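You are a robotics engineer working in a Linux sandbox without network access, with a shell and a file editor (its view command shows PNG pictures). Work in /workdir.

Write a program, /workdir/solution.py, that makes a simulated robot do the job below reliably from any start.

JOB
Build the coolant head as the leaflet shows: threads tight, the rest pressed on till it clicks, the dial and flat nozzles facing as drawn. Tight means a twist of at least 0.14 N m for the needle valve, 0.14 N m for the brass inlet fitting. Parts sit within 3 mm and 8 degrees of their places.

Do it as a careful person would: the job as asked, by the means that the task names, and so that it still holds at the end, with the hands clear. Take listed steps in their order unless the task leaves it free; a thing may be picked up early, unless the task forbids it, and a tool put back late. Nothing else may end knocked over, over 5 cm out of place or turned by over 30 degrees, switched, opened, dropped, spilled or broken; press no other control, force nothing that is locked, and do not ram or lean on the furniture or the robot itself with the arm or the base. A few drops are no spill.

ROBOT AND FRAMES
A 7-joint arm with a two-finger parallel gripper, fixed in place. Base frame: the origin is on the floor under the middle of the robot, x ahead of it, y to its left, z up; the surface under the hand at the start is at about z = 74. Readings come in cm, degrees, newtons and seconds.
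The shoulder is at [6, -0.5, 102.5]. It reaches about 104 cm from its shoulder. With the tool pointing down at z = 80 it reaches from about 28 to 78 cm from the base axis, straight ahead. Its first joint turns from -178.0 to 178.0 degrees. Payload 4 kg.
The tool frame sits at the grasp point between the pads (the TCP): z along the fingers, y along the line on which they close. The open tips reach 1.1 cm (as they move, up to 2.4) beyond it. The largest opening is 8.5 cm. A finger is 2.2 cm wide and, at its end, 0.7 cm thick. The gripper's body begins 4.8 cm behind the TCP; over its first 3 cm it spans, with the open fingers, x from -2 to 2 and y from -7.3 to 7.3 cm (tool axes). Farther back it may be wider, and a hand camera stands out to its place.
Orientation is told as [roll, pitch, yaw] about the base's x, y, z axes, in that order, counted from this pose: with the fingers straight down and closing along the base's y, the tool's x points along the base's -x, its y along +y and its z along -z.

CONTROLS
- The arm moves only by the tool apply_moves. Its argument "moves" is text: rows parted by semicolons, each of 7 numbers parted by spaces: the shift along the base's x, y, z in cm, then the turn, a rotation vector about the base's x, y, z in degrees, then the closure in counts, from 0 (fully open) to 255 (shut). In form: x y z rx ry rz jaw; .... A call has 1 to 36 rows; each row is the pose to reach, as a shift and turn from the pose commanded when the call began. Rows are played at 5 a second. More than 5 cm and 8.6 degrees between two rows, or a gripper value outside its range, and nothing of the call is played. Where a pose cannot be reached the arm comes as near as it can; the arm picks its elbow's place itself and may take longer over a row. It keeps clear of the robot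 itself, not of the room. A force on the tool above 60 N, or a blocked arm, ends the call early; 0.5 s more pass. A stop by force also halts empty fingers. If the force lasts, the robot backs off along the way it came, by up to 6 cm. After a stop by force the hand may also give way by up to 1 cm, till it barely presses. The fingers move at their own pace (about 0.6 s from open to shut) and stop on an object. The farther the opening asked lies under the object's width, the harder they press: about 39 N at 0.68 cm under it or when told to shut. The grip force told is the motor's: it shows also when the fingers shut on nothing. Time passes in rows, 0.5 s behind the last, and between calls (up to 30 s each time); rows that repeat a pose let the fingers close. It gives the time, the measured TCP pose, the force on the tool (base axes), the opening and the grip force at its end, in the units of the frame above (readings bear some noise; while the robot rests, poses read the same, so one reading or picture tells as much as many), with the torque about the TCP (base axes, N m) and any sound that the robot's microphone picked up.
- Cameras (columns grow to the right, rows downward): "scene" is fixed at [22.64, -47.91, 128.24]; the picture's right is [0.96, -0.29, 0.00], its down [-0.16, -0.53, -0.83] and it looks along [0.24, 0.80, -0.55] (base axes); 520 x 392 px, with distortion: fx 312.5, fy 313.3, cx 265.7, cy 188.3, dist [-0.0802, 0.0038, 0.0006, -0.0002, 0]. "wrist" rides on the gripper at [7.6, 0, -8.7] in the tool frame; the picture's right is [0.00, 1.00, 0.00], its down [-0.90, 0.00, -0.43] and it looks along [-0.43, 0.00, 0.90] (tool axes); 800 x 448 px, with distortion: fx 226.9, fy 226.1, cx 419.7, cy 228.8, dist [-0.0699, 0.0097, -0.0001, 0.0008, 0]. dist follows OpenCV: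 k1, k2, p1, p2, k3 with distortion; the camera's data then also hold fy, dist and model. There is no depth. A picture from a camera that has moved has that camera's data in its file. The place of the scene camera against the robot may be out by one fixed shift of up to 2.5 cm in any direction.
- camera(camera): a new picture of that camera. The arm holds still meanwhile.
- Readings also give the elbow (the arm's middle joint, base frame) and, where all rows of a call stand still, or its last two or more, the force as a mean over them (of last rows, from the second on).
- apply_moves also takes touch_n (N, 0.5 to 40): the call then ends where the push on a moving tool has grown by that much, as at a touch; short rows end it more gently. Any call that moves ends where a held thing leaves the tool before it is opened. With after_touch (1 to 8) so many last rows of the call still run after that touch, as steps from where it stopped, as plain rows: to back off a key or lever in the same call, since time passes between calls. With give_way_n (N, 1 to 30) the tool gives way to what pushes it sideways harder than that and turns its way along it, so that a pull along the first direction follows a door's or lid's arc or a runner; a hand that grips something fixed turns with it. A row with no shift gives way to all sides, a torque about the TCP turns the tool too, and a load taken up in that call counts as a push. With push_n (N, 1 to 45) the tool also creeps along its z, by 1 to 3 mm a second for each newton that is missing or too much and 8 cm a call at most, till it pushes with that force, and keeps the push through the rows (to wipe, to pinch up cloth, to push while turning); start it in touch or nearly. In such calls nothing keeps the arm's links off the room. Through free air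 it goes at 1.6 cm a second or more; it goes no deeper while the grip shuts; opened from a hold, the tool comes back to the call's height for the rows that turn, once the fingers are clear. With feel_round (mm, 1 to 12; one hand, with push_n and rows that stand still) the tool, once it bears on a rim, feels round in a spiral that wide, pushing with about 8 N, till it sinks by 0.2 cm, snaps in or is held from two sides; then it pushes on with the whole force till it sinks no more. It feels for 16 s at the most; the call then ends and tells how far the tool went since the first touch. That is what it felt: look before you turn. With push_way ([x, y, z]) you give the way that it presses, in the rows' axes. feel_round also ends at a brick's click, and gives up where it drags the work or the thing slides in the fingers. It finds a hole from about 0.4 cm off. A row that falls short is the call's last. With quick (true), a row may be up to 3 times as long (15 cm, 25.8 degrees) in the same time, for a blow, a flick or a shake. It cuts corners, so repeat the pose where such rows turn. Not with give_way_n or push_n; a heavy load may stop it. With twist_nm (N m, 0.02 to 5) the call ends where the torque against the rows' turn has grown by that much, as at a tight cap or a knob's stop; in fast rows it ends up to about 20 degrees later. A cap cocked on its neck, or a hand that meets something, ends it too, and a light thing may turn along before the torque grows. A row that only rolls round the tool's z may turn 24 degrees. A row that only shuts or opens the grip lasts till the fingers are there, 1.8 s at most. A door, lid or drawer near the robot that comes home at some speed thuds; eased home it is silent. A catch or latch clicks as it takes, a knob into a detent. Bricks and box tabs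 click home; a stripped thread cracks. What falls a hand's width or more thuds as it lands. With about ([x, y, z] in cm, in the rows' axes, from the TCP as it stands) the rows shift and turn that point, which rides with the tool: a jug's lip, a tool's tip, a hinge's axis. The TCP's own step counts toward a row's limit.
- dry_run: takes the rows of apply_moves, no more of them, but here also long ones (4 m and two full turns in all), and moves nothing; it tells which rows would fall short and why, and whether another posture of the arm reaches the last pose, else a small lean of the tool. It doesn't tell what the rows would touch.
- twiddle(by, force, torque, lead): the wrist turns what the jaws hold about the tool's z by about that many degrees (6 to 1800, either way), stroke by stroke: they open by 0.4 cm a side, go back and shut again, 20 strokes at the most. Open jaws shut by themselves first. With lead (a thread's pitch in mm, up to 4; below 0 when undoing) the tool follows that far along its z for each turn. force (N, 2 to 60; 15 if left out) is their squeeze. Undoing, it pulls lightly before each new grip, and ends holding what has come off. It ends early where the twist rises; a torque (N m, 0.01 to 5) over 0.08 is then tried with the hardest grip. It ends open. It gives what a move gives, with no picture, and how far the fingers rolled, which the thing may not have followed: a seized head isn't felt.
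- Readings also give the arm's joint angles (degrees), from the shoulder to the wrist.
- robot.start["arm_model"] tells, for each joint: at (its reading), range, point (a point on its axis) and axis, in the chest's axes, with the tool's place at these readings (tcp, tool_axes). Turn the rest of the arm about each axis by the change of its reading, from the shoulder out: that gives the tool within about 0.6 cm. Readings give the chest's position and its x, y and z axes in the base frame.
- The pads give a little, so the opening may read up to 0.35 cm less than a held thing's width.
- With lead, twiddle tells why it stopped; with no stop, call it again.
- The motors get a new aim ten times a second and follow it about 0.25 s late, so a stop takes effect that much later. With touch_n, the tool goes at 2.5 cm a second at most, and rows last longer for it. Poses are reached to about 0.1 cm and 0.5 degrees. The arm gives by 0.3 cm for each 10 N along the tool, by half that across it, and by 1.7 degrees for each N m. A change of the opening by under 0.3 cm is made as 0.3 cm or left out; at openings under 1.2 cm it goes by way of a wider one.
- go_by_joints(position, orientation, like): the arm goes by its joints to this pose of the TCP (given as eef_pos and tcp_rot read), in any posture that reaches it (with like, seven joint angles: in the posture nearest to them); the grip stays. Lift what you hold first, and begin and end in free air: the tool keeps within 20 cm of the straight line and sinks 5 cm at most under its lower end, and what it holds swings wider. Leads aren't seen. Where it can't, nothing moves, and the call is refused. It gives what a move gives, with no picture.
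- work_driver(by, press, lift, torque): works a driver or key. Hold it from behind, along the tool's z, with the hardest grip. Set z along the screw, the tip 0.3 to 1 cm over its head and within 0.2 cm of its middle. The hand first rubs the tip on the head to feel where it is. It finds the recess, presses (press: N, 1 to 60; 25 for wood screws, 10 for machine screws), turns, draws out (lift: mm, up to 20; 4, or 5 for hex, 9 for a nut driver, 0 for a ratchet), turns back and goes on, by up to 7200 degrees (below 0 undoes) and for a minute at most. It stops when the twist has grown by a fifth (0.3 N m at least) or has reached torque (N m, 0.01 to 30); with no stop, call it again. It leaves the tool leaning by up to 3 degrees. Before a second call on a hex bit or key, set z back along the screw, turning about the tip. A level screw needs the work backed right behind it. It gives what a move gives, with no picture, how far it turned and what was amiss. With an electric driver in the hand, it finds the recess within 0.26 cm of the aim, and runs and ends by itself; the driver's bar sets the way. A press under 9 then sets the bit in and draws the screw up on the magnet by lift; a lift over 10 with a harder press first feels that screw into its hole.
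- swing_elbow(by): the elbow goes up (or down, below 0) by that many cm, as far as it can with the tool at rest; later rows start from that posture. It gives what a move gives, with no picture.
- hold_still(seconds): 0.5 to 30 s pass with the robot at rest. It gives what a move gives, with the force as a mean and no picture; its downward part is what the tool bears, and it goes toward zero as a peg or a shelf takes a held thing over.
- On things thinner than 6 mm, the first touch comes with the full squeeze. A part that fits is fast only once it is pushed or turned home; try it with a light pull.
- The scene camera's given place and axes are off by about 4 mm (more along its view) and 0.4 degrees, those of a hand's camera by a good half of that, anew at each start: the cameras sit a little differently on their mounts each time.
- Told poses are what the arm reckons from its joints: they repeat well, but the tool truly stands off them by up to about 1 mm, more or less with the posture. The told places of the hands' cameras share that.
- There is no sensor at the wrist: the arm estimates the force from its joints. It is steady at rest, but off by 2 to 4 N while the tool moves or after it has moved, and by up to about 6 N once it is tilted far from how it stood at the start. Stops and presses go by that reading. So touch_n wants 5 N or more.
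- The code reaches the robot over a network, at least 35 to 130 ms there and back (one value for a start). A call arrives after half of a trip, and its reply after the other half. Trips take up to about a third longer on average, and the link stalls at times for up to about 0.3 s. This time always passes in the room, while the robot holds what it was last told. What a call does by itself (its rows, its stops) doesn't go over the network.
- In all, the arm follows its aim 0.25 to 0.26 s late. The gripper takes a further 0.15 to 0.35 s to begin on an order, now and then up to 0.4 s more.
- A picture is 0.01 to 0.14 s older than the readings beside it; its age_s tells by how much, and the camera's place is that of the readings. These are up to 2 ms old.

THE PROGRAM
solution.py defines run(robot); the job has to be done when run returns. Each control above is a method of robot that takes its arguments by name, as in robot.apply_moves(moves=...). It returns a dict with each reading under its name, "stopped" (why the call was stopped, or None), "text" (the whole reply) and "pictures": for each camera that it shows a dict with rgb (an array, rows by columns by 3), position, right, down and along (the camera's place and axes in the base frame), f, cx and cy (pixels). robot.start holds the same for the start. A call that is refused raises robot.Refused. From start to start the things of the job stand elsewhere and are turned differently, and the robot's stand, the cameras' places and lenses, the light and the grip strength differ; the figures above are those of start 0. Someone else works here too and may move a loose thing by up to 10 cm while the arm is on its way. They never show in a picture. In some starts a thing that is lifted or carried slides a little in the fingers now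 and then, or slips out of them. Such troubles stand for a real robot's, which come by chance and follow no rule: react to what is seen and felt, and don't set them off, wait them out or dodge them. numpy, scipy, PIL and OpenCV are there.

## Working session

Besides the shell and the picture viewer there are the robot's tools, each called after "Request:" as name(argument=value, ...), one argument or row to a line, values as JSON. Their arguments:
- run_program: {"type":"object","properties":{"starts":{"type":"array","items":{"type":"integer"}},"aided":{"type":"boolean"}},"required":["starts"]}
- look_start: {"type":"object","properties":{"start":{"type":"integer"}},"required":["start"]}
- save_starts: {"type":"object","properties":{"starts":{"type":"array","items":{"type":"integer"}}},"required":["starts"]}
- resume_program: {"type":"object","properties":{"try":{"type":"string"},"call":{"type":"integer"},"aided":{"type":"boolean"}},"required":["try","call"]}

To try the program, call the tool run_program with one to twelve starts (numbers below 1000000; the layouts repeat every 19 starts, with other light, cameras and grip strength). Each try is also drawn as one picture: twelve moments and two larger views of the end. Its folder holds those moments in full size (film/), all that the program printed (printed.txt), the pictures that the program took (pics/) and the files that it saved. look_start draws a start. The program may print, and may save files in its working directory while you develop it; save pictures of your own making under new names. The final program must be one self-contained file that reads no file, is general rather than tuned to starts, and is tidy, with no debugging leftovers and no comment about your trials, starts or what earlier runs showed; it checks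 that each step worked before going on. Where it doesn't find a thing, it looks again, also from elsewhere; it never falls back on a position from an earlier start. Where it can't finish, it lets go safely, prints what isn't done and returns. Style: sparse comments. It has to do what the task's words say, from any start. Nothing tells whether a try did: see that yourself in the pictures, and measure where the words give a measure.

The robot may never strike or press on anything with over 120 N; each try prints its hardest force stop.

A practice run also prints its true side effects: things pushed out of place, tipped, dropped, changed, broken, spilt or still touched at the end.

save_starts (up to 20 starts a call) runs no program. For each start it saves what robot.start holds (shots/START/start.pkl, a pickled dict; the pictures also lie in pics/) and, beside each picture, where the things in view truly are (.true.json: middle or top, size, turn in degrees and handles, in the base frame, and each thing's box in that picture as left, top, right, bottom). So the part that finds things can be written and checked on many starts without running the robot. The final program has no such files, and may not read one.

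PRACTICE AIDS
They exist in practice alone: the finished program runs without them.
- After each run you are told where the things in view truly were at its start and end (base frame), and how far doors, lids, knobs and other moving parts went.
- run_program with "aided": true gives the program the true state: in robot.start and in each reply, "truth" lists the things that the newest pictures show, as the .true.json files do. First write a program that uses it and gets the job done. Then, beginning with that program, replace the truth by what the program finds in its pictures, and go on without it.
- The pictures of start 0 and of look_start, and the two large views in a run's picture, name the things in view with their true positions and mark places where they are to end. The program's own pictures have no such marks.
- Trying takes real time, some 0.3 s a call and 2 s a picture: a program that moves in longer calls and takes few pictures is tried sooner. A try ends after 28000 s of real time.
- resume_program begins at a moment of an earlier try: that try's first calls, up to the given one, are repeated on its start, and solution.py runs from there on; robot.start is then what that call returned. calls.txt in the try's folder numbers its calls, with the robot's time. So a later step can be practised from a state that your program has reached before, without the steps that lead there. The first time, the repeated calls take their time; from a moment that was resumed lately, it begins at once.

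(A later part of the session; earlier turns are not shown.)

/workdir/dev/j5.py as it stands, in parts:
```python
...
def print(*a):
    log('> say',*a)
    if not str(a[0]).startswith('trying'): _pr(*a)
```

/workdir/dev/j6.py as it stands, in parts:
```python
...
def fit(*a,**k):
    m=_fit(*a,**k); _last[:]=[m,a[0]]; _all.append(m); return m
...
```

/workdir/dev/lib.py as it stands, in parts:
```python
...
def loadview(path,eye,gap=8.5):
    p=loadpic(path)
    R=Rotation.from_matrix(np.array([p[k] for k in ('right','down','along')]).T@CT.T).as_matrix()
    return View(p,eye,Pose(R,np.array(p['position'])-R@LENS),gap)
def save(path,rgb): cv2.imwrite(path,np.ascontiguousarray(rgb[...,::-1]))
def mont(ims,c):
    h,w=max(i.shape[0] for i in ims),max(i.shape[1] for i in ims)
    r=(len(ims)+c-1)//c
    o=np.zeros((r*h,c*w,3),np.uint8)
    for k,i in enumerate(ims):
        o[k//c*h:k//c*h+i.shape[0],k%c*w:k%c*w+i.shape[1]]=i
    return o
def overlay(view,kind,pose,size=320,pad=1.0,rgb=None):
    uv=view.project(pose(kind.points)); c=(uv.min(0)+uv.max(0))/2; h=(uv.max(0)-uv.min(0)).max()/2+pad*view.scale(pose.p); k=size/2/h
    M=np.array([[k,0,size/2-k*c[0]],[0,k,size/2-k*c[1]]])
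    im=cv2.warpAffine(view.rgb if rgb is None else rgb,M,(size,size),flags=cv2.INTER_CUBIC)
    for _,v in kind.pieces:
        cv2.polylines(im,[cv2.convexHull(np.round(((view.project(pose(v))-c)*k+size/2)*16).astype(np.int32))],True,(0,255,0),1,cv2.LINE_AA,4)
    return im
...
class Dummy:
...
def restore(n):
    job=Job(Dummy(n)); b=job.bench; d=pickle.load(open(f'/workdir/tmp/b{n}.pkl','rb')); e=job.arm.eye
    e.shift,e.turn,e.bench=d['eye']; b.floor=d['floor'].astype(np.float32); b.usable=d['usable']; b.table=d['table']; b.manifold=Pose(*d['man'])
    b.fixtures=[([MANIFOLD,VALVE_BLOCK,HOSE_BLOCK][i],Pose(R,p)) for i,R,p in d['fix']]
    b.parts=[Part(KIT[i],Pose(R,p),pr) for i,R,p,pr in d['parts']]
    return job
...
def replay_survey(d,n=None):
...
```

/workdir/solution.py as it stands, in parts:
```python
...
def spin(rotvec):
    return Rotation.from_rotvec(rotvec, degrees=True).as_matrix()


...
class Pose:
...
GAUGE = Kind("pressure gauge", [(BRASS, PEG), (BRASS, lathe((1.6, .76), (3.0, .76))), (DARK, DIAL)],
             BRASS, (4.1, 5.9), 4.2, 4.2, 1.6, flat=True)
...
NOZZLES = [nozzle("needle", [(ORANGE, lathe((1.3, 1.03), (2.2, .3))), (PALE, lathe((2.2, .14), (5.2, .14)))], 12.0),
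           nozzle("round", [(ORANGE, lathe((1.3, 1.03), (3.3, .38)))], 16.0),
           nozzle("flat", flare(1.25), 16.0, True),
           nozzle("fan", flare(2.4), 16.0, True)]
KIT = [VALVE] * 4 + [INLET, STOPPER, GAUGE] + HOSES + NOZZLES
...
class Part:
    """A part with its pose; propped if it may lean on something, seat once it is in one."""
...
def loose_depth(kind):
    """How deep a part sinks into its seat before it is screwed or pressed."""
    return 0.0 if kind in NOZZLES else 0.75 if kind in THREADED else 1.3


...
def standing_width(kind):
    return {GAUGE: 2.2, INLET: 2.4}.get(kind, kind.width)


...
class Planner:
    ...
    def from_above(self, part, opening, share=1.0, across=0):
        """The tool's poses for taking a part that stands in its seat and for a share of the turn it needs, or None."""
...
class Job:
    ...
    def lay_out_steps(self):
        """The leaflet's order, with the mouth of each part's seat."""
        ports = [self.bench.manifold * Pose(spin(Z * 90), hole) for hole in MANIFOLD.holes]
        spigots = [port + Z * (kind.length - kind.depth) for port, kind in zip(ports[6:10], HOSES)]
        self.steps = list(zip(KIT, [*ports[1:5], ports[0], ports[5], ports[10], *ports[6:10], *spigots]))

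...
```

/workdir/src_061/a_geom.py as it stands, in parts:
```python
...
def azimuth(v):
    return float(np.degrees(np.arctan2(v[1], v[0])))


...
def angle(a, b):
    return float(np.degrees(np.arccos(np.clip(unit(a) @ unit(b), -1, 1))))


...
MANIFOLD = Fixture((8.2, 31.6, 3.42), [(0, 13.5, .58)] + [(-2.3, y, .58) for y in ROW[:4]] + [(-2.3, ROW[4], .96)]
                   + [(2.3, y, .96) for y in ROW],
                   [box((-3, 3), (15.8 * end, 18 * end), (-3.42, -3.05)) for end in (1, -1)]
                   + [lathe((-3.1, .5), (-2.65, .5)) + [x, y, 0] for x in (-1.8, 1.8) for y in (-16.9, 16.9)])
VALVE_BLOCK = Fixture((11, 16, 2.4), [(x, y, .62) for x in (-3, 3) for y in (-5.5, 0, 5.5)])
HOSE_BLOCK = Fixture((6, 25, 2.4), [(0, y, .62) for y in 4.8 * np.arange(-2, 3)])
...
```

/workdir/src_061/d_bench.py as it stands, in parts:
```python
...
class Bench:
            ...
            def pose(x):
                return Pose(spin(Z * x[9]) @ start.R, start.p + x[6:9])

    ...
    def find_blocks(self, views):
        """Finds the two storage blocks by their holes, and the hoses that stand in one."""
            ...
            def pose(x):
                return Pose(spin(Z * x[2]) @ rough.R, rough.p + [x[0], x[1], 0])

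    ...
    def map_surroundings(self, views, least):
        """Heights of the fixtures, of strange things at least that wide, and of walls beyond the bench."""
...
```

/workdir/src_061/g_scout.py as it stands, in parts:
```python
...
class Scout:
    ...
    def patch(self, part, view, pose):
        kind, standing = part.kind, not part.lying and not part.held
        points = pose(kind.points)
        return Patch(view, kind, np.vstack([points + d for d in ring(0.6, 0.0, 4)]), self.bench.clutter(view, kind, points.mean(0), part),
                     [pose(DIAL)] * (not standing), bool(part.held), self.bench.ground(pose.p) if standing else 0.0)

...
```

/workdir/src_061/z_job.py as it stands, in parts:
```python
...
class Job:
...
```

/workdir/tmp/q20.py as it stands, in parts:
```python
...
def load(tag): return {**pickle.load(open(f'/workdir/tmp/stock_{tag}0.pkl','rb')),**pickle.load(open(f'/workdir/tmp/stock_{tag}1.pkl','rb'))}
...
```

```bash
cd /workdir; cat src/[a-z]_*.py > solution.py; cp solution.py final_063.py; cp -r src src_063; cat > tmp/g5.py <<'E'
exec(open('/workdir/dev/lib.py').read())
for n in map(int,sys.argv[1:]):
    job=restore(n); b=job.bench; job.lay_out_steps(); P=list(b.parts); row=[]
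    for k,(kind,seat) in enumerate(job.steps):
        b.parts=[p for p in P if p.kind in KIT[k+1:]]
        for kk,ss in job.steps[:k]:
            p=Part(kk,ss-Z*kk.depth); p.seat=ss; p.fast=True; b.parts.append(p)
        if kind is GAUGE: continue
        g=Part(kind,seat); g.seat=seat; b.parts.append(g); out=''
        for yaw in (range(-90,90,20) if kind.flat else (0,)):
            g.pose=seat*Pose(spin(Z*yaw),-Z*(kind.depth if kind in NOZZLES else loose_depth(kind)))
            out+='.' if job.planner.from_above(g,3.2 if kind.flat else standing_width(kind)+1.6) else 'X'
        if kind is NOZZLES[3]:
            f=b.parts[-2]; g.pose=seat-Z*kind.depth; out+='|'
            for yaw in (-20,0,20):
                f.pose=f.seat*Pose(spin(Z*yaw),-Z*.9); out+='.' if job.planner.from_above(f,3.2) else 'X'
        row.append(out)
    print(n%19,*row,flush=True)
E
time (python tmp/g5.py 19 20 21 22 23 24 25 26 27 > tmp/g1.txt 2>&1 & python tmp/g5.py 28 29 30 31 32 33 34 35 36 37 > tmp/g2.txt 2>&1; wait); cat tmp/g1.txt tmp/g2.txt
```

```text
0 . . . . . . . . . . . . ......... .........|...
1 . . . . . . . . . . . . ......... .........|...
2 . . . . . . . . . . . . ......... .........|...
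3 . . . . . . . . . . . . ......... .........|...
4 . . . . . . . . . . . . ......... .........|...
5 . . . . . . . . . . . . ......... .........|...
6 . . . . . . . . . . . . ......... .........|...
7 . . . . . . . . . . . . ......... .........|...
8 . . . . . . . . . . . . ......... .........|...
9 . . . . . . . . . . . . ......... .........|...
10 . . . . . . . . . . . . ......... .........|...
11 . . . . . . . . . . . . ......... .........|...
12 . . . . . . . . . . . . ......... .........|...
13 . . . . . . . . . . . . ......... .........|...
14 . . . . . . . . . . . . ......... .........|...
15 . . . . . . . . . . . . ......... .........|...
16 . . . . . . . . . . . . ......... .........|...
17 . . . . . . . . . . . . ......... .........|...
18 . . . . . . . . . . . . ......... .........|...
real	0m46.483s
user	1m24.755s
sys	0m2.375s
```

```bash
cd /workdir; python - <<'E'
import ast,re,collections
s=open('solution.py').read(); t=ast.parse(s)
names=collections.Counter(re.findall(r'[A-Za-z_]\w*',s))
for n in ast.walk(t):
    if isinstance(n,(ast.FunctionDef,ast.ClassDef)) and names[n.name]<2: print('unused',n.name)
    if isinstance(n,ast.Name) and isinstance(n.ctx,ast.Store) and names[n.id]<2: print('unused',n.id)
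    if isinstance(n,ast.Attribute) and isinstance(n.ctx,ast.Store) and names[n.attr]<2: print('unused',n.attr)
    if isinstance(n,(ast.Import,ast.ImportFrom)):
        for a in n.names:
            if names[a.asname or a.name]<2: print('unused import',a.name)
print([ (i+1,len(l)) for i,l in enumerate(s.split('\n')) if len(l)>140])
E
grep -n "print(\|open(\|imwrite\|pickle\|truth\|#" solution.py | cut -c1-170; head -30 solution.py; python -c "import solution"
```

```text
unused run
unused __call__
unused __mul__
unused __add__
unused __sub__
[(969, 141), (1280, 141), (1327, 142)]
14:# ---------------------------------------------------------------- geometry (cm, degrees)
116:# ---------------------------------------------------------------- the kit and the gripper
255:# ---------------------------------------------------------------- pictures
502:# ---------------------------------------------------------------- the arm
668:# ---------------------------------------------------------------- what is on the bench
1007:            if kind is GAUGE:  # standing, it hides its stem under its dial
1026:# ---------------------------------------------------------------- getting about
1136:# ---------------------------------------------------------------- choosing grips
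1379:# ---------------------------------------------------------------- looking about
1461:        sides = (1, -1) if kind in (STOPPER, INLET) else ()  # from above they look like their empty ports
1557:# ---------------------------------------------------------------- handling parts
1562:PIVOTING = (STOPPER, HOSES[0])  # these tip over between the pads when they are dragged on a rim
1875:# ---------------------------------------------------------------- the job
1983:            print(f"trying again: {trouble}")
2039:        print(f"giving up: {trouble}")
2042:    print("not done: " + ", ".join(undone) if undone else "the coolant head is built")
"""Builds the coolant head: valves, inlet, stopper and gauge, hoses, nozzles."""
import contextlib
import functools
import itertools
import re

import cv2
import numpy as np
from scipy import ndimage
from scipy.optimize import least_squares, linear_sum_assignment
from scipy.spatial import ConvexHull
from scipy.spatial.transform import Rotation

# ---------------------------------------------------------------- geometry (cm, degrees)

X, Y, Z = np.eye(3)
FINGERS_DOWN = np.diag([-1.0, 1.0, -1.0])
FULL_GAP = 8.5
LENS = np.array([7.6, 0.0, -8.7])
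BENCH_TOP = 74.0


def unit(v):
    return np.asarray(v, float) / np.linalg.norm(v)


def spin(rotvec):
    return Rotation.from_rotvec(rotvec, degrees=True).as_matrix()
```

Request:
run_program(
  starts=[157,158,159,160,161,162],
)

```text
start 157: the program ran to its end; ended at 1743 s after 722 calls; force stops 0; side effects: none; picture: runs/063_start157/film.png
truly, at the start (base frame, cm): needle valve middle [52.8, 53.0, 75.1], turned 128.0 degrees; needle valve middle [47.1, 34.6, 75.1], turned -79.0 degrees; needle valve middle [71.1, 34.0, 75.1], turned 129.0 degrees; needle valve middle [46.3, 23.0, 75.1], turned -50.0 degrees; brass inlet fitting middle [68.9, 11.0, 75.2], turned -119.0 degrees; pressure gauge middle [49.2, 15.0, 75.1], turned 0.0 degrees; stub coolant hose middle [50.8, 2.6, 75.0], turned 83.0 degrees; short coolant hose middle [74.1, -11.5, 79.6], turned -91.0 degrees; medium coolant hose middle [73.9, -25.9, 81.1], turned -91.0 degrees; long coolant hose middle [74.0, -16.3, 82.5], turned -91.0 degrees; needle nozzle middle [63.8, -13.9, 74.7], turned -79.0 degrees; round nozzle middle [64.5, -1.3, 74.9], turned -5.0 degrees; flat nozzle middle [37.9, -8.3, 74.8], turned 50.0 degrees; fan nozzle middle [37.1, -21.6, 74.8], turned -130.0 degrees; valve block middle [61.0, 39.5, 75.2], turned -90.0 degrees
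truly, at the end (base frame, cm): needle valve middle [54.2, 7.3, 78.3], turned -146.0 degrees; needle valve middle [54.2, 18.1, 78.3], turned -176.0 degrees; needle valve middle [54.2, 1.9, 78.3], turned -145.0 degrees; needle valve middle [54.2, 12.7, 78.3], turned -130.0 degrees; brass inlet fitting middle [56.5, 23.5, 78.8], turned -135.0 degrees; black stopper middle [54.2, -3.5, 77.4], turned 169.0 degrees; pressure gauge middle [58.8, -3.5, 79.4], turned -90.0 degrees; stub coolant hose middle [58.8, 18.1, 79.2], turned -105.0 degrees; short coolant hose middle [58.8, 12.7, 80.7], turned -1.0 degrees; medium coolant hose middle [58.8, 7.3, 82.1], turned -1.0 degrees; long coolant hose middle [58.8, 1.9, 83.6], turned -15.0 degrees; needle nozzle middle [58.8, 18.1, 84.3], turned 168.0 degrees; round nozzle middle [58.8, 12.7, 86.3], turned -172.0 degrees; flat nozzle middle [58.8, 7.3, 89.4], turned 90.0 degrees; fan nozzle middle [58.8, 1.9, 92.3], turned 90.0 degrees; hose block middle [74.0, -16.3, 75.2], turned -91.0 degrees
the coolant head is built

start 158: the program ran to its end; ended at 1753 s after 734 calls; force stops 0; side effects: none; picture: runs/063_start158/film.png
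truly, at the start (base frame, cm): needle valve middle [64.3, 43.5, 75.1], turned 151.0 degrees; needle valve middle [62.8, 78.2, 75.1], turned 111.0 degrees; needle valve middle [67.7, 67.9, 75.1], turned 70.0 degrees; needle valve middle [57.0, 50.0, 75.1], turned 63.0 degrees; brass inlet fitting middle [47.8, 55.1, 75.2], turned 106.0 degrees; black stopper middle [32.6, 58.7, 75.0], turned -168.0 degrees; pressure gauge middle [33.5, 29.3, 75.1], turned 104.0 degrees; stub coolant hose middle [64.1, 30.5, 75.0], turned -154.0 degrees; short coolant hose middle [60.6, 13.7, 79.6], turned -89.0 degrees; medium coolant hose middle [60.9, -0.7, 81.1], turned -89.0 degrees; long coolant hose middle [60.7, 8.9, 82.5], turned -89.0 degrees; needle nozzle middle [59.3, 40.8, 74.7], turned 89.0 degrees; round nozzle middle [49.5, -14.9, 74.9], turned -78.0 degrees; flat nozzle middle [43.0, 31.4, 74.8], turned 146.0 degrees; fan nozzle middle [61.1, -14.7, 74.8], turned -136.0 degrees
truly, at the end (base frame, cm): needle valve middle [49.2, 37.7, 78.3], turned -129.0 degrees; needle valve middle [49.2, 43.1, 78.3], turned -121.0 degrees; needle valve middle [49.2, 32.3, 78.3], turned -130.0 degrees; needle valve middle [49.2, 26.9, 78.3], turned -128.0 degrees; brass inlet fitting middle [51.5, 48.5, 78.8], turned -135.0 degrees; black stopper middle [49.2, 21.5, 77.4], turned -118.0 degrees; pressure gauge middle [53.8, 21.5, 79.4], turned -90.0 degrees; stub coolant hose middle [53.8, 43.1, 79.2], turned -58.0 degrees; short coolant hose middle [53.8, 37.7, 80.7], turned 34.0 degrees; medium coolant hose middle [53.8, 32.3, 82.1], turned -179.0 degrees; long coolant hose middle [53.8, 26.9, 83.6], turned 121.0 degrees; needle nozzle middle [53.8, 43.1, 84.3], turned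 165.0 degrees; round nozzle middle [53.8, 37.7, 86.3], turned -173.0 degrees; flat nozzle middle [53.8, 32.3, 89.4], turned 90.0 degrees; fan nozzle middle [53.8, 26.9, 92.3], turned 90.0 degrees; hose block middle [60.7, 8.9, 75.2], turned -89.0 degrees
the coolant head is built

start 159: the program ran to its end; ended at 1897 s after 817 calls; force stops 0; side effects: none; picture: runs/063_start159/film.png
truly, at the start (base frame, cm): needle valve middle [49.4, 47.8, 75.1], turned 41.0 degrees; needle valve middle [60.6, 28.6, 75.1], turned 172.0 degrees; needle valve middle [71.0, 8.4, 75.1], turned -142.0 degrees; needle valve middle [63.6, 52.4, 75.1], turned 131.0 degrees; brass inlet fitting middle [67.8, 37.3, 75.2], turned 147.0 degrees; black stopper middle [74.2, 21.0, 75.0], turned 10.0 degrees; pressure gauge middle [67.1, 10.6, 75.1], turned -105.0 degrees; stub coolant hose middle [64.3, -24.8, 75.0], turned -64.0 degrees; short coolant hose middle [72.7, -7.7, 79.6], turned -94.0 degrees; medium coolant hose middle [71.8, -22.1, 81.1], turned -94.0 degrees; long coolant hose middle [72.4, -12.5, 82.5], turned -94.0 degrees; needle nozzle middle [71.5, 4.1, 74.7], turned 1.0 degrees; round nozzle middle [53.8, -34.9, 74.9], turned -85.0 degrees; flat nozzle middle [44.3, 12.0, 74.8], turned 52.0 degrees; fan nozzle middle [46.5, -24.4, 74.8], turned 33.0 degrees; hose block middle [72.4, -12.5, 75.2], turned -94.0 degrees
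truly, at the end (base frame, cm): needle valve middle [54.2, 18.1, 78.3], turned -152.0 degrees; needle valve middle [54.2, 1.9, 78.3], turned -100.0 degrees; needle valve middle [54.2, 7.3, 78.3], turned -130.0 degrees; needle valve middle [54.2, 12.7, 78.3], turned -130.0 degrees; brass inlet fitting middle [56.5, 23.5, 78.8], turned -149.0 degrees; black stopper middle [54.2, -3.5, 77.4], turned -132.0 degrees; pressure gauge middle [58.8, -3.5, 79.4], turned -90.0 degrees; stub coolant hose middle [58.8, 18.1, 79.2], turned -114.0 degrees; short coolant hose middle [58.8, 12.7, 80.7], turned 2.0 degrees; medium coolant hose middle [58.8, 7.3, 82.1], turned -82.0 degrees; long coolant hose middle [58.8, 1.9, 83.6], turned -96.0 degrees; needle nozzle middle [58.8, 18.1, 84.3], turned 150.0 degrees; round nozzle middle [58.8, 12.7, 86.3], turned 179.0 degrees; flat nozzle middle [58.8, 7.3, 89.4], turned 90.0 degrees; fan nozzle middle [58.8, 1.9, 92.3], turned 90.0 degrees; hose block middle [72.4, -12.5, 75.2], turned -94.0 degrees
the coolant head is built

start 160: the program ran to its end; ended at 1774 s after 764 calls; force stops 0; side effects: none; picture: runs/063_start160/film.png
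truly, at the start (base frame, cm): needle valve middle [45.6, 34.2, 75.1], turned -173.0 degrees; needle valve middle [43.8, 28.3, 75.1], turned -125.0 degrees; needle valve middle [70.4, 44.1, 75.1], turned -18.0 degrees; needle valve middle [46.1, 24.1, 75.1], turned 108.0 degrees; brass inlet fitting middle [66.3, 35.8, 75.2], turned -133.0 degrees; black stopper middle [59.1, 23.4, 75.0], turned 62.0 degrees; pressure gauge middle [66.9, 23.2, 75.1], turned 20.0 degrees; stub coolant hose middle [62.9, 13.3, 75.0], turned 159.0 degrees; short coolant hose middle [61.4, -7.9, 79.6], turned -105.0 degrees; medium coolant hose middle [57.6, -21.8, 81.1], turned -105.0 degrees; long coolant hose middle [60.1, -12.6, 82.5], turned -105.0 degrees; needle nozzle middle [80.1, -13.1, 74.7], turned -114.0 degrees; round nozzle middle [51.7, -29.9, 74.9], turned -157.0 degrees; flat nozzle middle [48.0, -14.8, 74.8], turned 95.0 degrees; fan nozzle middle [67.5, 7.3, 74.8], turned 165.0 degrees; valve block middle [56.0, 44.5, 75.2], turned -90.0 degrees
truly, at the end (base frame, cm): needle valve middle [49.2, 12.3, 78.3], turned -78.0 degrees; needle valve middle [49.2, 23.1, 78.3], turned 156.0 degrees; needle valve middle [49.2, 17.7, 78.3], turned -13.0 degrees; needle valve middle [49.2, 6.9, 78.3], turned -109.0 degrees; brass inlet fitting middle [51.5, 28.5, 78.8], turned 150.0 degrees; black stopper middle [49.2, 1.5, 77.4], turned -106.0 degrees; pressure gauge middle [53.8, 1.5, 79.4], turned -90.0 degrees; stub coolant hose middle [53.8, 23.1, 79.2], turned -65.0 degrees; short coolant hose middle [53.8, 17.7, 80.7], turned 27.0 degrees; medium coolant hose middle [53.8, 12.3, 82.1], turned -91.0 degrees; long coolant hose middle [53.8, 6.9, 83.6], turned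 -92.0 degrees; needle nozzle middle [53.8, 23.1, 84.3], turned 151.0 degrees; round nozzle middle [53.8, 17.7, 86.3], turned 150.0 degrees; flat nozzle middle [53.8, 12.3, 89.4], turned 90.0 degrees; fan nozzle middle [53.8, 6.9, 92.3], turned 90.0 degrees; hose block middle [60.1, -12.6, 75.2], turned -105.0 degrees
trying again: the fan nozzle did not go into its seat
the coolant head is built

start 161: the program ran to its end; ended at 1597 s after 693 calls; force stops 0; side effects: none; picture: runs/063_start161/film.png
truly, at the start (base frame, cm): needle valve middle [48.4, 23.0, 75.1], turned 155.0 degrees; needle valve middle [68.9, 18.9, 75.1], turned -107.0 degrees; needle valve middle [53.6, 30.1, 75.1], turned 44.0 degrees; needle valve middle [65.6, 34.1, 75.1], turned -122.0 degrees; brass inlet fitting middle [67.3, 14.2, 75.2], turned 97.0 degrees; black stopper middle [70.7, -10.3, 75.0], turned -112.0 degrees; pressure gauge middle [53.5, -49.3, 75.1], turned -61.0 degrees; stub coolant hose middle [72.8, -57.9, 75.0], turned 154.0 degrees; short coolant hose middle [71.7, -26.1, 79.6], turned -90.0 degrees; medium coolant hose middle [71.8, -40.5, 81.1], turned -90.0 degrees; long coolant hose middle [71.8, -30.9, 82.5], turned -90.0 degrees; needle nozzle middle [63.7, -12.0, 74.7], turned 33.0 degrees; round nozzle middle [46.3, -55.2, 74.9], turned -93.0 degrees; flat nozzle middle [55.9, -34.4, 74.8], turned 35.0 degrees; fan nozzle middle [46.7, -37.7, 74.8], turned 147.0 degrees
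truly, at the end (base frame, cm): needle valve middle [54.2, -1.9, 78.3], turned -121.0 degrees; needle valve middle [54.2, -18.1, 78.3], turned 119.0 degrees; needle valve middle [54.2, -12.7, 78.3], turned -107.0 degrees; needle valve middle [54.2, -7.3, 78.3], turned -143.0 degrees; brass inlet fitting middle [56.5, 3.5, 78.8], turned 161.0 degrees; black stopper middle [54.2, -23.5, 77.4], turned -147.0 degrees; pressure gauge middle [58.8, -23.5, 79.4], turned -89.0 degrees; stub coolant hose middle [58.8, -1.9, 79.2], turned -166.0 degrees; short coolant hose middle [58.8, -7.3, 80.7], turned -30.0 degrees; medium coolant hose middle [58.8, -12.7, 82.1], turned -90.0 degrees; long coolant hose middle [58.8, -18.1, 83.6], turned -30.0 degrees; needle nozzle middle [58.8, -1.9, 84.3], turned 135.0 degrees; round nozzle middle [58.8, -7.3, 86.3], turned 83.0 degrees; flat nozzle middle [58.8, -12.7, 89.4], turned 91.0 degrees; fan nozzle middle [58.8, -18.1, 92.4], turned 90.0 degrees; hose block middle [71.8, -30.9, 75.2], turned -90.0 degrees
trying again: there is no clear way for the hand
the coolant head is built

start 162: the program ran to its end; ended at 2610 s after 1132 calls; force stops 0; side effects: none; picture: runs/063_start162/film.png
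truly, at the start (base frame, cm): needle valve middle [58.2, 31.3, 75.1], turned 90.0 degrees; needle valve middle [45.5, 23.8, 75.1], turned -124.0 degrees; needle valve middle [41.6, 49.8, 75.1], turned 101.0 degrees; needle valve middle [67.7, 50.9, 75.1], turned -140.0 degrees; brass inlet fitting middle [42.5, 44.0, 75.2], turned 4.0 degrees; black stopper middle [71.5, 68.3, 75.0], turned 127.0 degrees; pressure gauge middle [73.3, 7.3, 75.1], turned 19.0 degrees; stub coolant hose middle [41.4, -24.1, 75.0], turned -60.0 degrees; short coolant hose middle [58.5, 5.5, 79.6], turned -101.0 degrees; medium coolant hose middle [55.8, -8.7, 81.1], turned -101.0 degrees; long coolant hose middle [57.6, 0.8, 82.5], turned -101.0 degrees; needle nozzle middle [78.9, -6.1, 74.7], turned 111.0 degrees; round nozzle middle [66.8, -20.4, 74.9], turned 169.0 degrees; flat nozzle middle [82.1, 11.9, 74.8], turned 173.0 degrees; fan nozzle middle [66.2, 21.2, 74.8], turned 153.0 degrees; hose block middle [57.6, 0.8, 75.2], turned -101.0 degrees
truly, at the end (base frame, cm): needle valve middle [49.2, 16.9, 78.3], turned -110.0 degrees; needle valve middle [49.2, 22.3, 78.3], turned -104.0 degrees; needle valve middle [49.2, 33.1, 78.3], turned -92.0 degrees; needle valve middle [49.2, 27.7, 78.3], turned -113.0 degrees; brass inlet fitting middle [51.5, 38.5, 78.8], turned -127.0 degrees; black stopper middle [49.2, 11.5, 77.4], turned -139.0 degrees; pressure gauge middle [53.8, 11.5, 79.4], turned -90.0 degrees; stub coolant hose middle [53.8, 33.1, 79.2], turned -61.0 degrees; short coolant hose middle [53.8, 27.7, 80.7], turned 1.0 degrees; medium coolant hose middle [53.8, 22.3, 82.1], turned -61.0 degrees; long coolant hose middle [53.8, 16.9, 83.6], turned 49.0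 degrees; needle nozzle middle [53.8, 33.1, 84.3], turned -166.0 degrees; round nozzle middle [53.8, 27.7, 86.3], turned 173.0 degrees; flat nozzle middle [58.6, 19.1, 75.1], turned -50.0 degrees; fan nozzle middle [72.0, 26.1, 74.8], turned -70.0 degrees; hose block middle [57.6, 0.8, 75.2], turned -101.0 degrees
trying again: on the way, the held thing left the tool; the commanded pose is now the measured one
trying again: the fingers missed the flat nozzle
trying again: on the way, the held thing left the tool; the commanded pose is now the measured one
trying again: the flat nozzle has left its seat
trying again: the flat nozzle has left its seat
trying again: the flat nozzle is not where it was
trying again: the flat nozzle cannot be gripped
trying again: the flat nozzle has left its seat
trying again: the flat nozzle is not where it was
trying again: the flat nozzle cannot be gripped
trying again: the fingers missed the flat nozzle
trying again: the fingers missed the flat nozzle
giving up: the flat nozzle could not be fitted
not done: flat nozzle, fan nozzle
```

```bash
cd /workdir; d=runs/063_start162; ls $d | head; wc -l $d/calls.txt; head -3 $d/calls.txt | cut -c1-250; grep -n "left the tool" $d/calls.txt | cut -c1-250; ls $d/pics/*_wrist.png | xargs -n1 basename | sort -n | tail -75 | tr '\n' ' '
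```

```text
calls.txt
film
film.png
pics
printed.txt
solution.py
1132 runs/063_start162/calls.txt
1 2.9 s go_by_joints
2 5.6 s go_by_joints
3 8.3 s go_by_joints
583_wrist.png 597_wrist.png 608_wrist.png 624_wrist.png 638_wrist.png 642_wrist.png 657_wrist.png 672_wrist.png 686_wrist.png 701_wrist.png 716_wrist.png 731_wrist.png 742_wrist.png 748_wrist.png 760_wrist.png 763_wrist.png 767_wrist.png 774_wrist.png 787_wrist.png 789_wrist.png 808_wrist.png 811_wrist.png 814_wrist.png 818_wrist.png 822_wrist.png 828_wrist.png 831_wrist.png 835_wrist.png 841_wrist.png 844_wrist.png 848_wrist.png 852_wrist.png 854_wrist.png 856_wrist.png 858_wrist.png 860_wrist.png 862_wrist.png 864_wrist.png 867_wrist.png 875_wrist.png 896_wrist.png 912_wrist.png 918_wrist.png 938_wrist.png 941_wrist.png 944_wrist.png 948_wrist.png 954_wrist.png 957_wrist.png 961_wrist.png 970_wrist.png 994_wrist.png 1008_wrist.png 1026_wrist.png 1029_wrist.png 1032_wrist.png 1036_wrist.png 1043_wrist.png 1051_wrist.png 1058_wrist.png 1078_wrist.png 1095_wrist.png 1099_wrist.png 1102_wrist.png 1106_wrist.png 1111_wrist.png 1114_wrist.png 1118_wrist.png 1123_wrist.png 1132_wrist.png 1138_wrist.png 1152_wrist.png 1163_wrist.png 1170_wrist.png 1189_wrist.png 
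```

View /workdir/runs/063_start162/film.png

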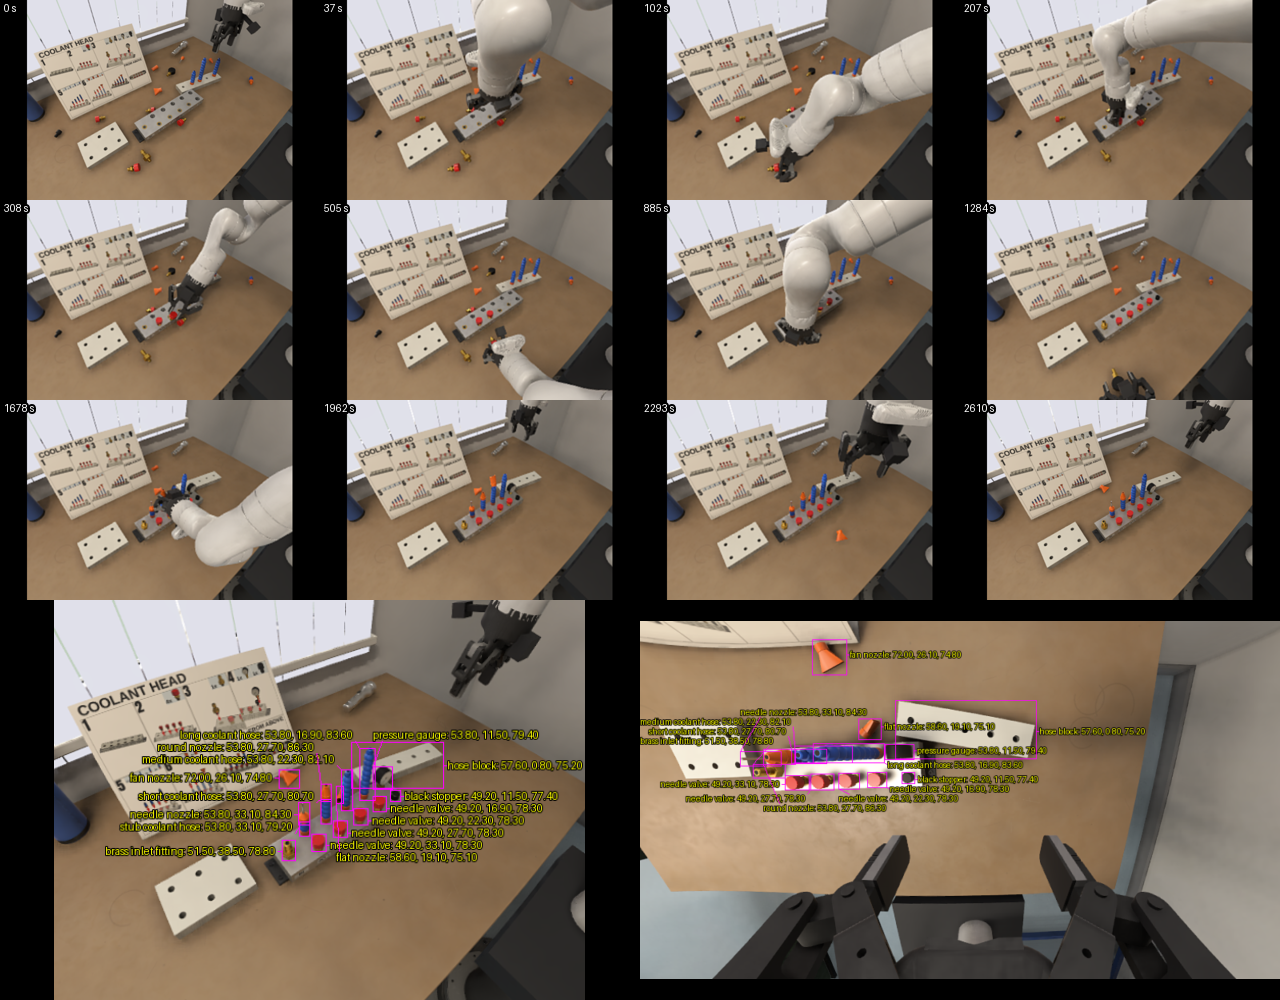

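```bash
cd /workdir; cat > tmp/m.py <<'E'
exec(open('/workdir/dev/lib.py').read())
d='/workdir/runs/063_start162/pics/'
N=[787,789,808,811,814,818,822,828,831,835,841,844,848,852,854,856,858,860,862,864,867,875,896,912,918,938,941,944,948,954,957,961,970,994,1008,1026,1029,1032,1036,1043,1051,1058,1078,1095,1099,1102,1106,1111,1114,1118,1123,1132,1138,1152,1163,1170]
N=[742,748,760,763,767,774]+N
ims=[]
for n in N:
    im=cv2.imread(d+'%d_wrist.png'%n)[...,::-1][20:330,180:660].copy(); im=cv2.resize(im,(256,165),interpolation=cv2.INTER_AREA); cv2.putText(im,str(n),(3,14),0,.5,(0,255,0),1); ims.append(im)
save('tmp/m1.png',mont(ims,8))
E
python tmp/m.py; sed -n '690,1132p' runs/063_start162/calls.txt | awk '{printf "%s", ($4=="camera")? "\n" $1 " " $2 " cam " : substr($4,1,1)}' | head -80
```

```text
gga
693 1722.5 cam aagga
699 1733.1 cam aaaaagaaaag
711 1751.7 cam gg
714 1757.5 cam ggg
718 1764.8 cam aggga
724 1775.8 cam aaaaaagggggg
737 1797.3 cam a
739 1798.4 cam aaaagaagaaaaaaggga
758 1842.3 cam ag
761 1847.0 cam gg
764 1853.2 cam ggg
768 1860.2 cam ag
771 1864.7 cam agggg
777 1877.5 cam gg
780 1883.7 cam ggg
784 1890.7 cam ggggg
790 1906.0 cam gg
793 1912.0 cam ggg
797 1919.3 cam ggg
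801 1926.3 cam g
803 1928.4 cam g
805 1930.4 cam g
807 1932.5 cam g
809 1934.6 cam g
811 1936.7 cam g
813 1938.7 cam ga
816 1944.3 cam aaggga
823 1966.0 cam aagaaaggggggaaaaagga
844 1999.5 cam aaaaaggggggggga
860 2024.9 cam aagga
866 2029.8 cam aaaagagagaaaaaagga
885 2075.3 cam ag
888 2079.8 cam gg
891 2085.9 cam ggg
895 2093.0 cam ggggg
901 2107.4 cam gg
904 2113.3 cam ggg
908 2120.5 cam agggggga
917 2142.2 cam aaaaagggggggggaaaaaagg
940 2183.0 cam aaaaagggggggg
954 2207.4 cam aaaagagagaaaaaagg
972 2253.6 cam ag
975 2258.6 cam gg
978 2264.6 cam ggg
982 2271.8 cam aggggg
989 2288.2 cam agggga
996 2307.3 cam agggga
1003 2326.1 cam aaggggaaaagggggggga
1023 2370.9 cam aaaagaagaaaaaagg
1040 2411.7 cam ag
1043 2416.5 cam gg
1046 2422.6 cam ggg
1050 2429.7 cam gggg
1055 2443.4 cam gg
1058 2449.3 cam ggg
1062 2456.5 cam agga
1067 2467.2 cam aaggggga
1076 2489.8 cam aagga
1082 2501.2 cam aaggaaaaaaaga
1096 2524.4 cam aggggggga
1106 2547.9 cam agggga
1113 2565.4 cam aaggggggaaaaaaaggg
1132 2610.0 cam 
```

View /workdir/tmp/m1.png

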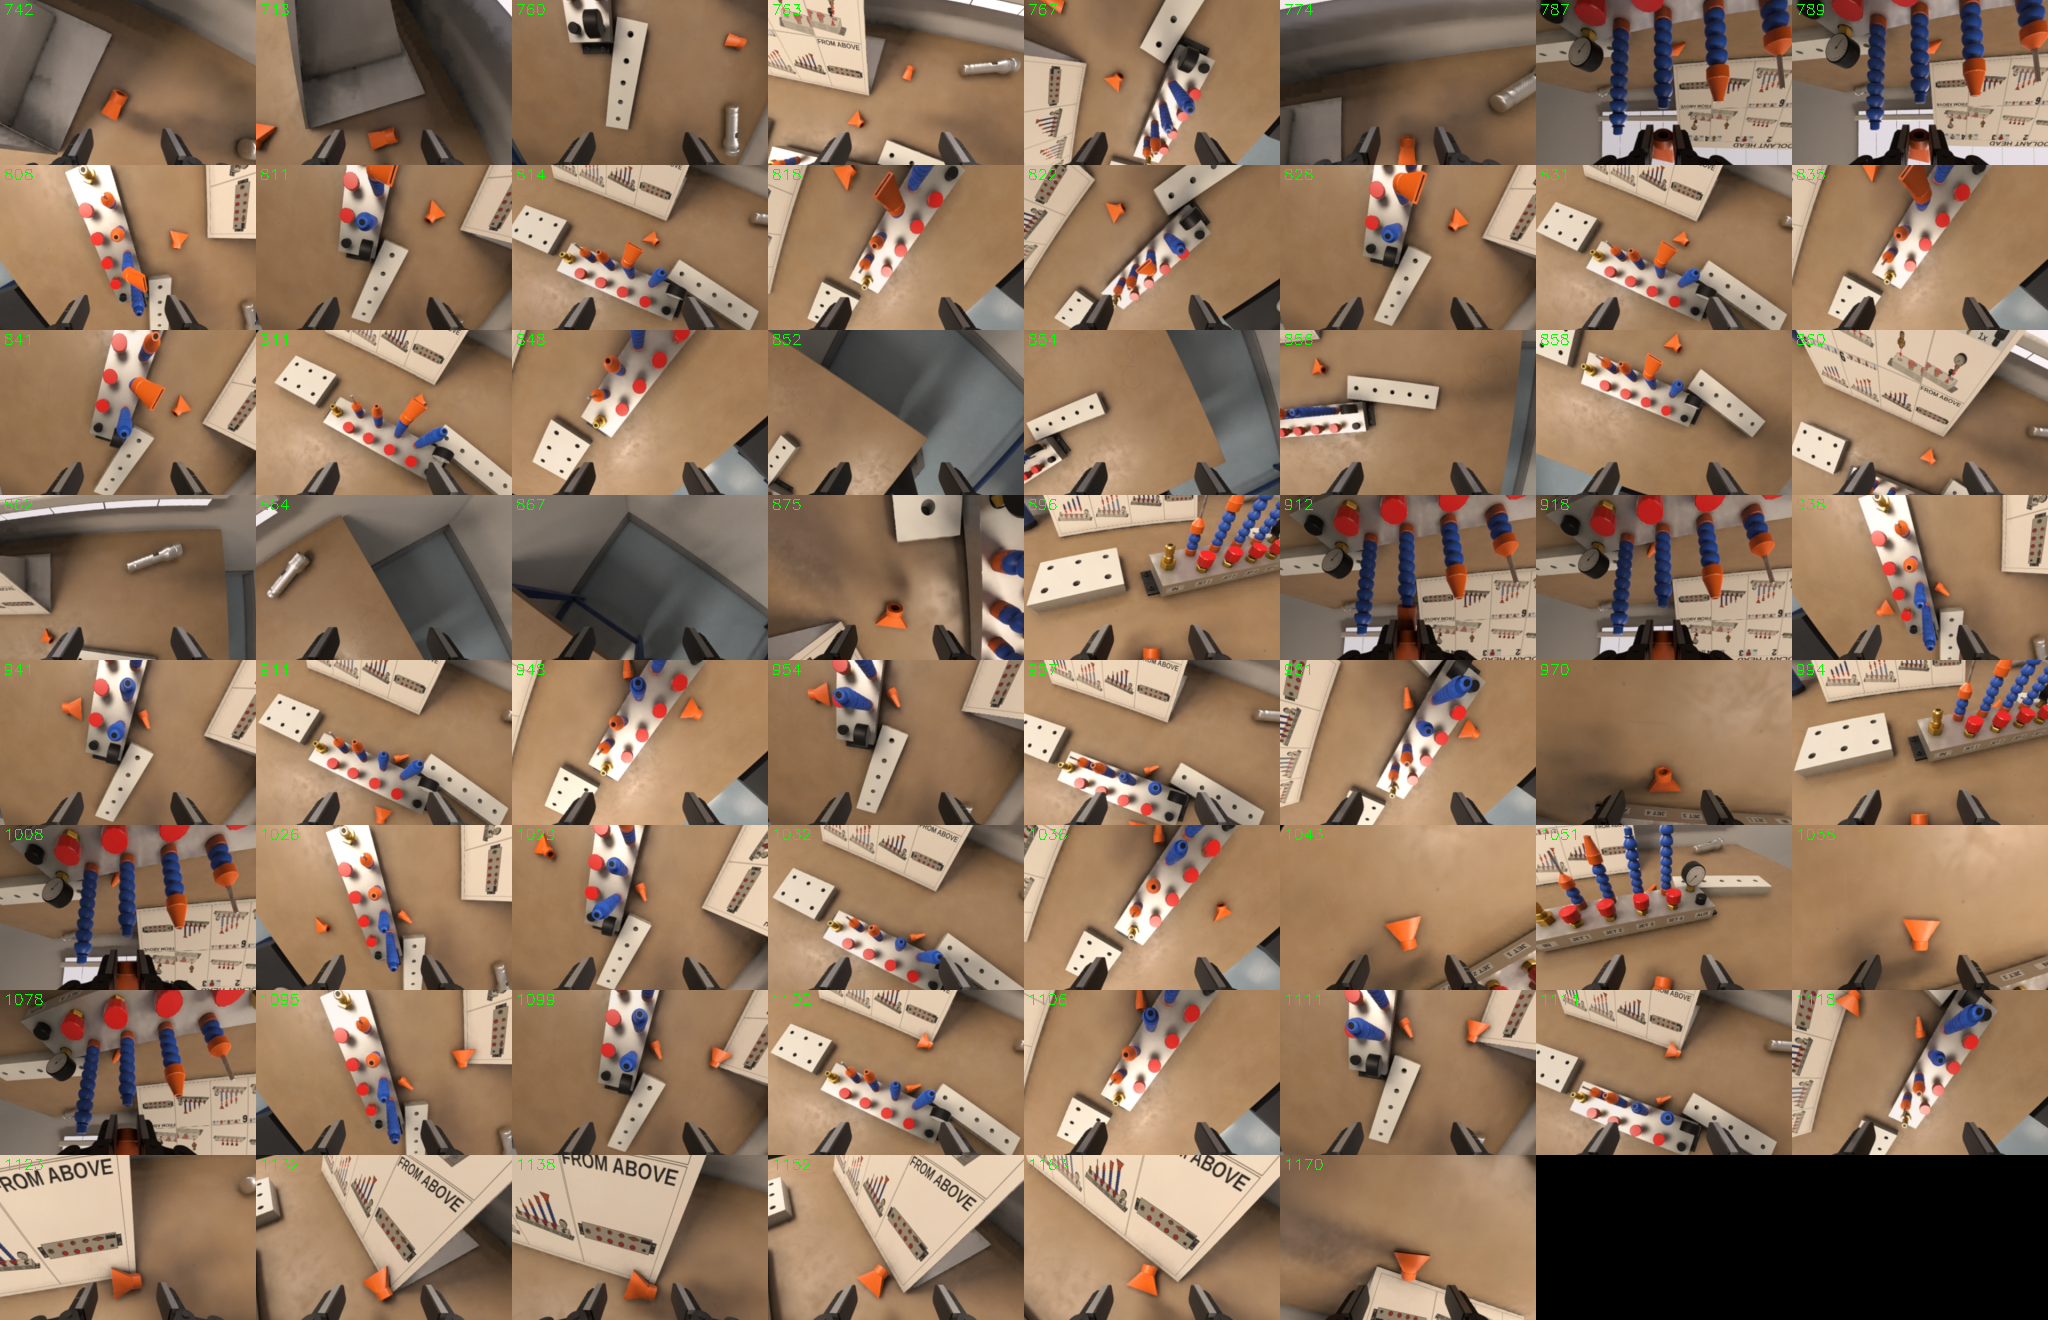

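```bash
cd /workdir; cat > tmp/m2.py <<'E'
exec(open('/workdir/dev/lib.py').read())
job,views,F=replay_survey('063_start162',14); b=job.bench; job.lay_out_steps()
b.find_blocks(views); b.map_surroundings(views,6.5)
e=job.arm.eye
pickle.dump((e.shift,e.turn,e.bench,b.manifold.R,b.manifold.p,b.table,b.floor,b.usable,b.inland,[([MANIFOLD,VALVE_BLOCK,HOSE_BLOCK].index(f),p.R,p.p) for f,p in b.fixtures]),open('tmp/s162.pkl','wb'))
E
cat > tmp/l162.py <<'E'
exec(open('/workdir/dev/lib.py').read())
job=Job(Dummy(162)); b=job.bench; e=job.arm.eye
e.shift,e.turn,e.bench,R,p,b.table,b.floor,b.usable,b.inland,fx=pickle.load(open('/workdir/tmp/s162.pkl','rb')); b.manifold=Pose(R,p)
b.fixtures=[([MANIFOLD,VALVE_BLOCK,HOSE_BLOCK][i],Pose(R,p)) for i,R,p in fx]; job.lay_out_steps()
for kk,ss in job.steps[:13]:
    p=Part(kk,ss-Z*kk.depth); p.seat=ss; p.fast=True; b.parts.append(p)
kind,seat=job.steps[13]
V=lambda n,gap=8.5: loadview('/workdir/runs/063_start162/pics/%d_wrist'%n,e,gap)
E
cat > tmp/m3.py <<'E'
exec(open('/workdir/tmp/l162.py').read())
N=[808,811,814,818,822,828,831,835,841,844,858]; vs=[V(n) for n in N]
part=Part(kind,seat); part.seat=seat
best=None
for yaw in range(0,180,30):
    s=seat*Pose(spin(Z*yaw),np.zeros(3)); part.pose=s
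    ps=[job.scout.patch(part,v,s) for v in vs]
    m=fit(ps,lambda x:Pose(spin(x[3:])@s.R,s.p+x[:3]),np.zeros(6),[.04]*3+[1]*3,[2,2,2,40,40,60])
    if not best or m.likeness>best.likeness: best=m
m=best; print(m.likeness,'off',m.pose.p-seat.p,'axis',m.pose.R[:,2],angle(m.pose.R[:,2],Z),'yaw',azimuth(m.pose.R[:,0])-azimuth(seat.R[:,0]))
ims=[overlay(v,kind,m.pose,200,2.0) for v in vs]
ims+=[cv2.resize(V(n,2.0).rgb[150:448,270:570],(200,200)) for n in (774,787,789)]
save('tmp/m1.png',mont(ims,7))
E
python tmp/m2.py; time python tmp/m3.py
```

```text
0.9722268591739438 off [ 0.12  0.01 -0.12] axis [ 0.51 -0.18  0.84] 32.39641087605939 yaw -184.1280120994081
real	0m5.023s
user	0m9.035s
sys	0m0.083s
```

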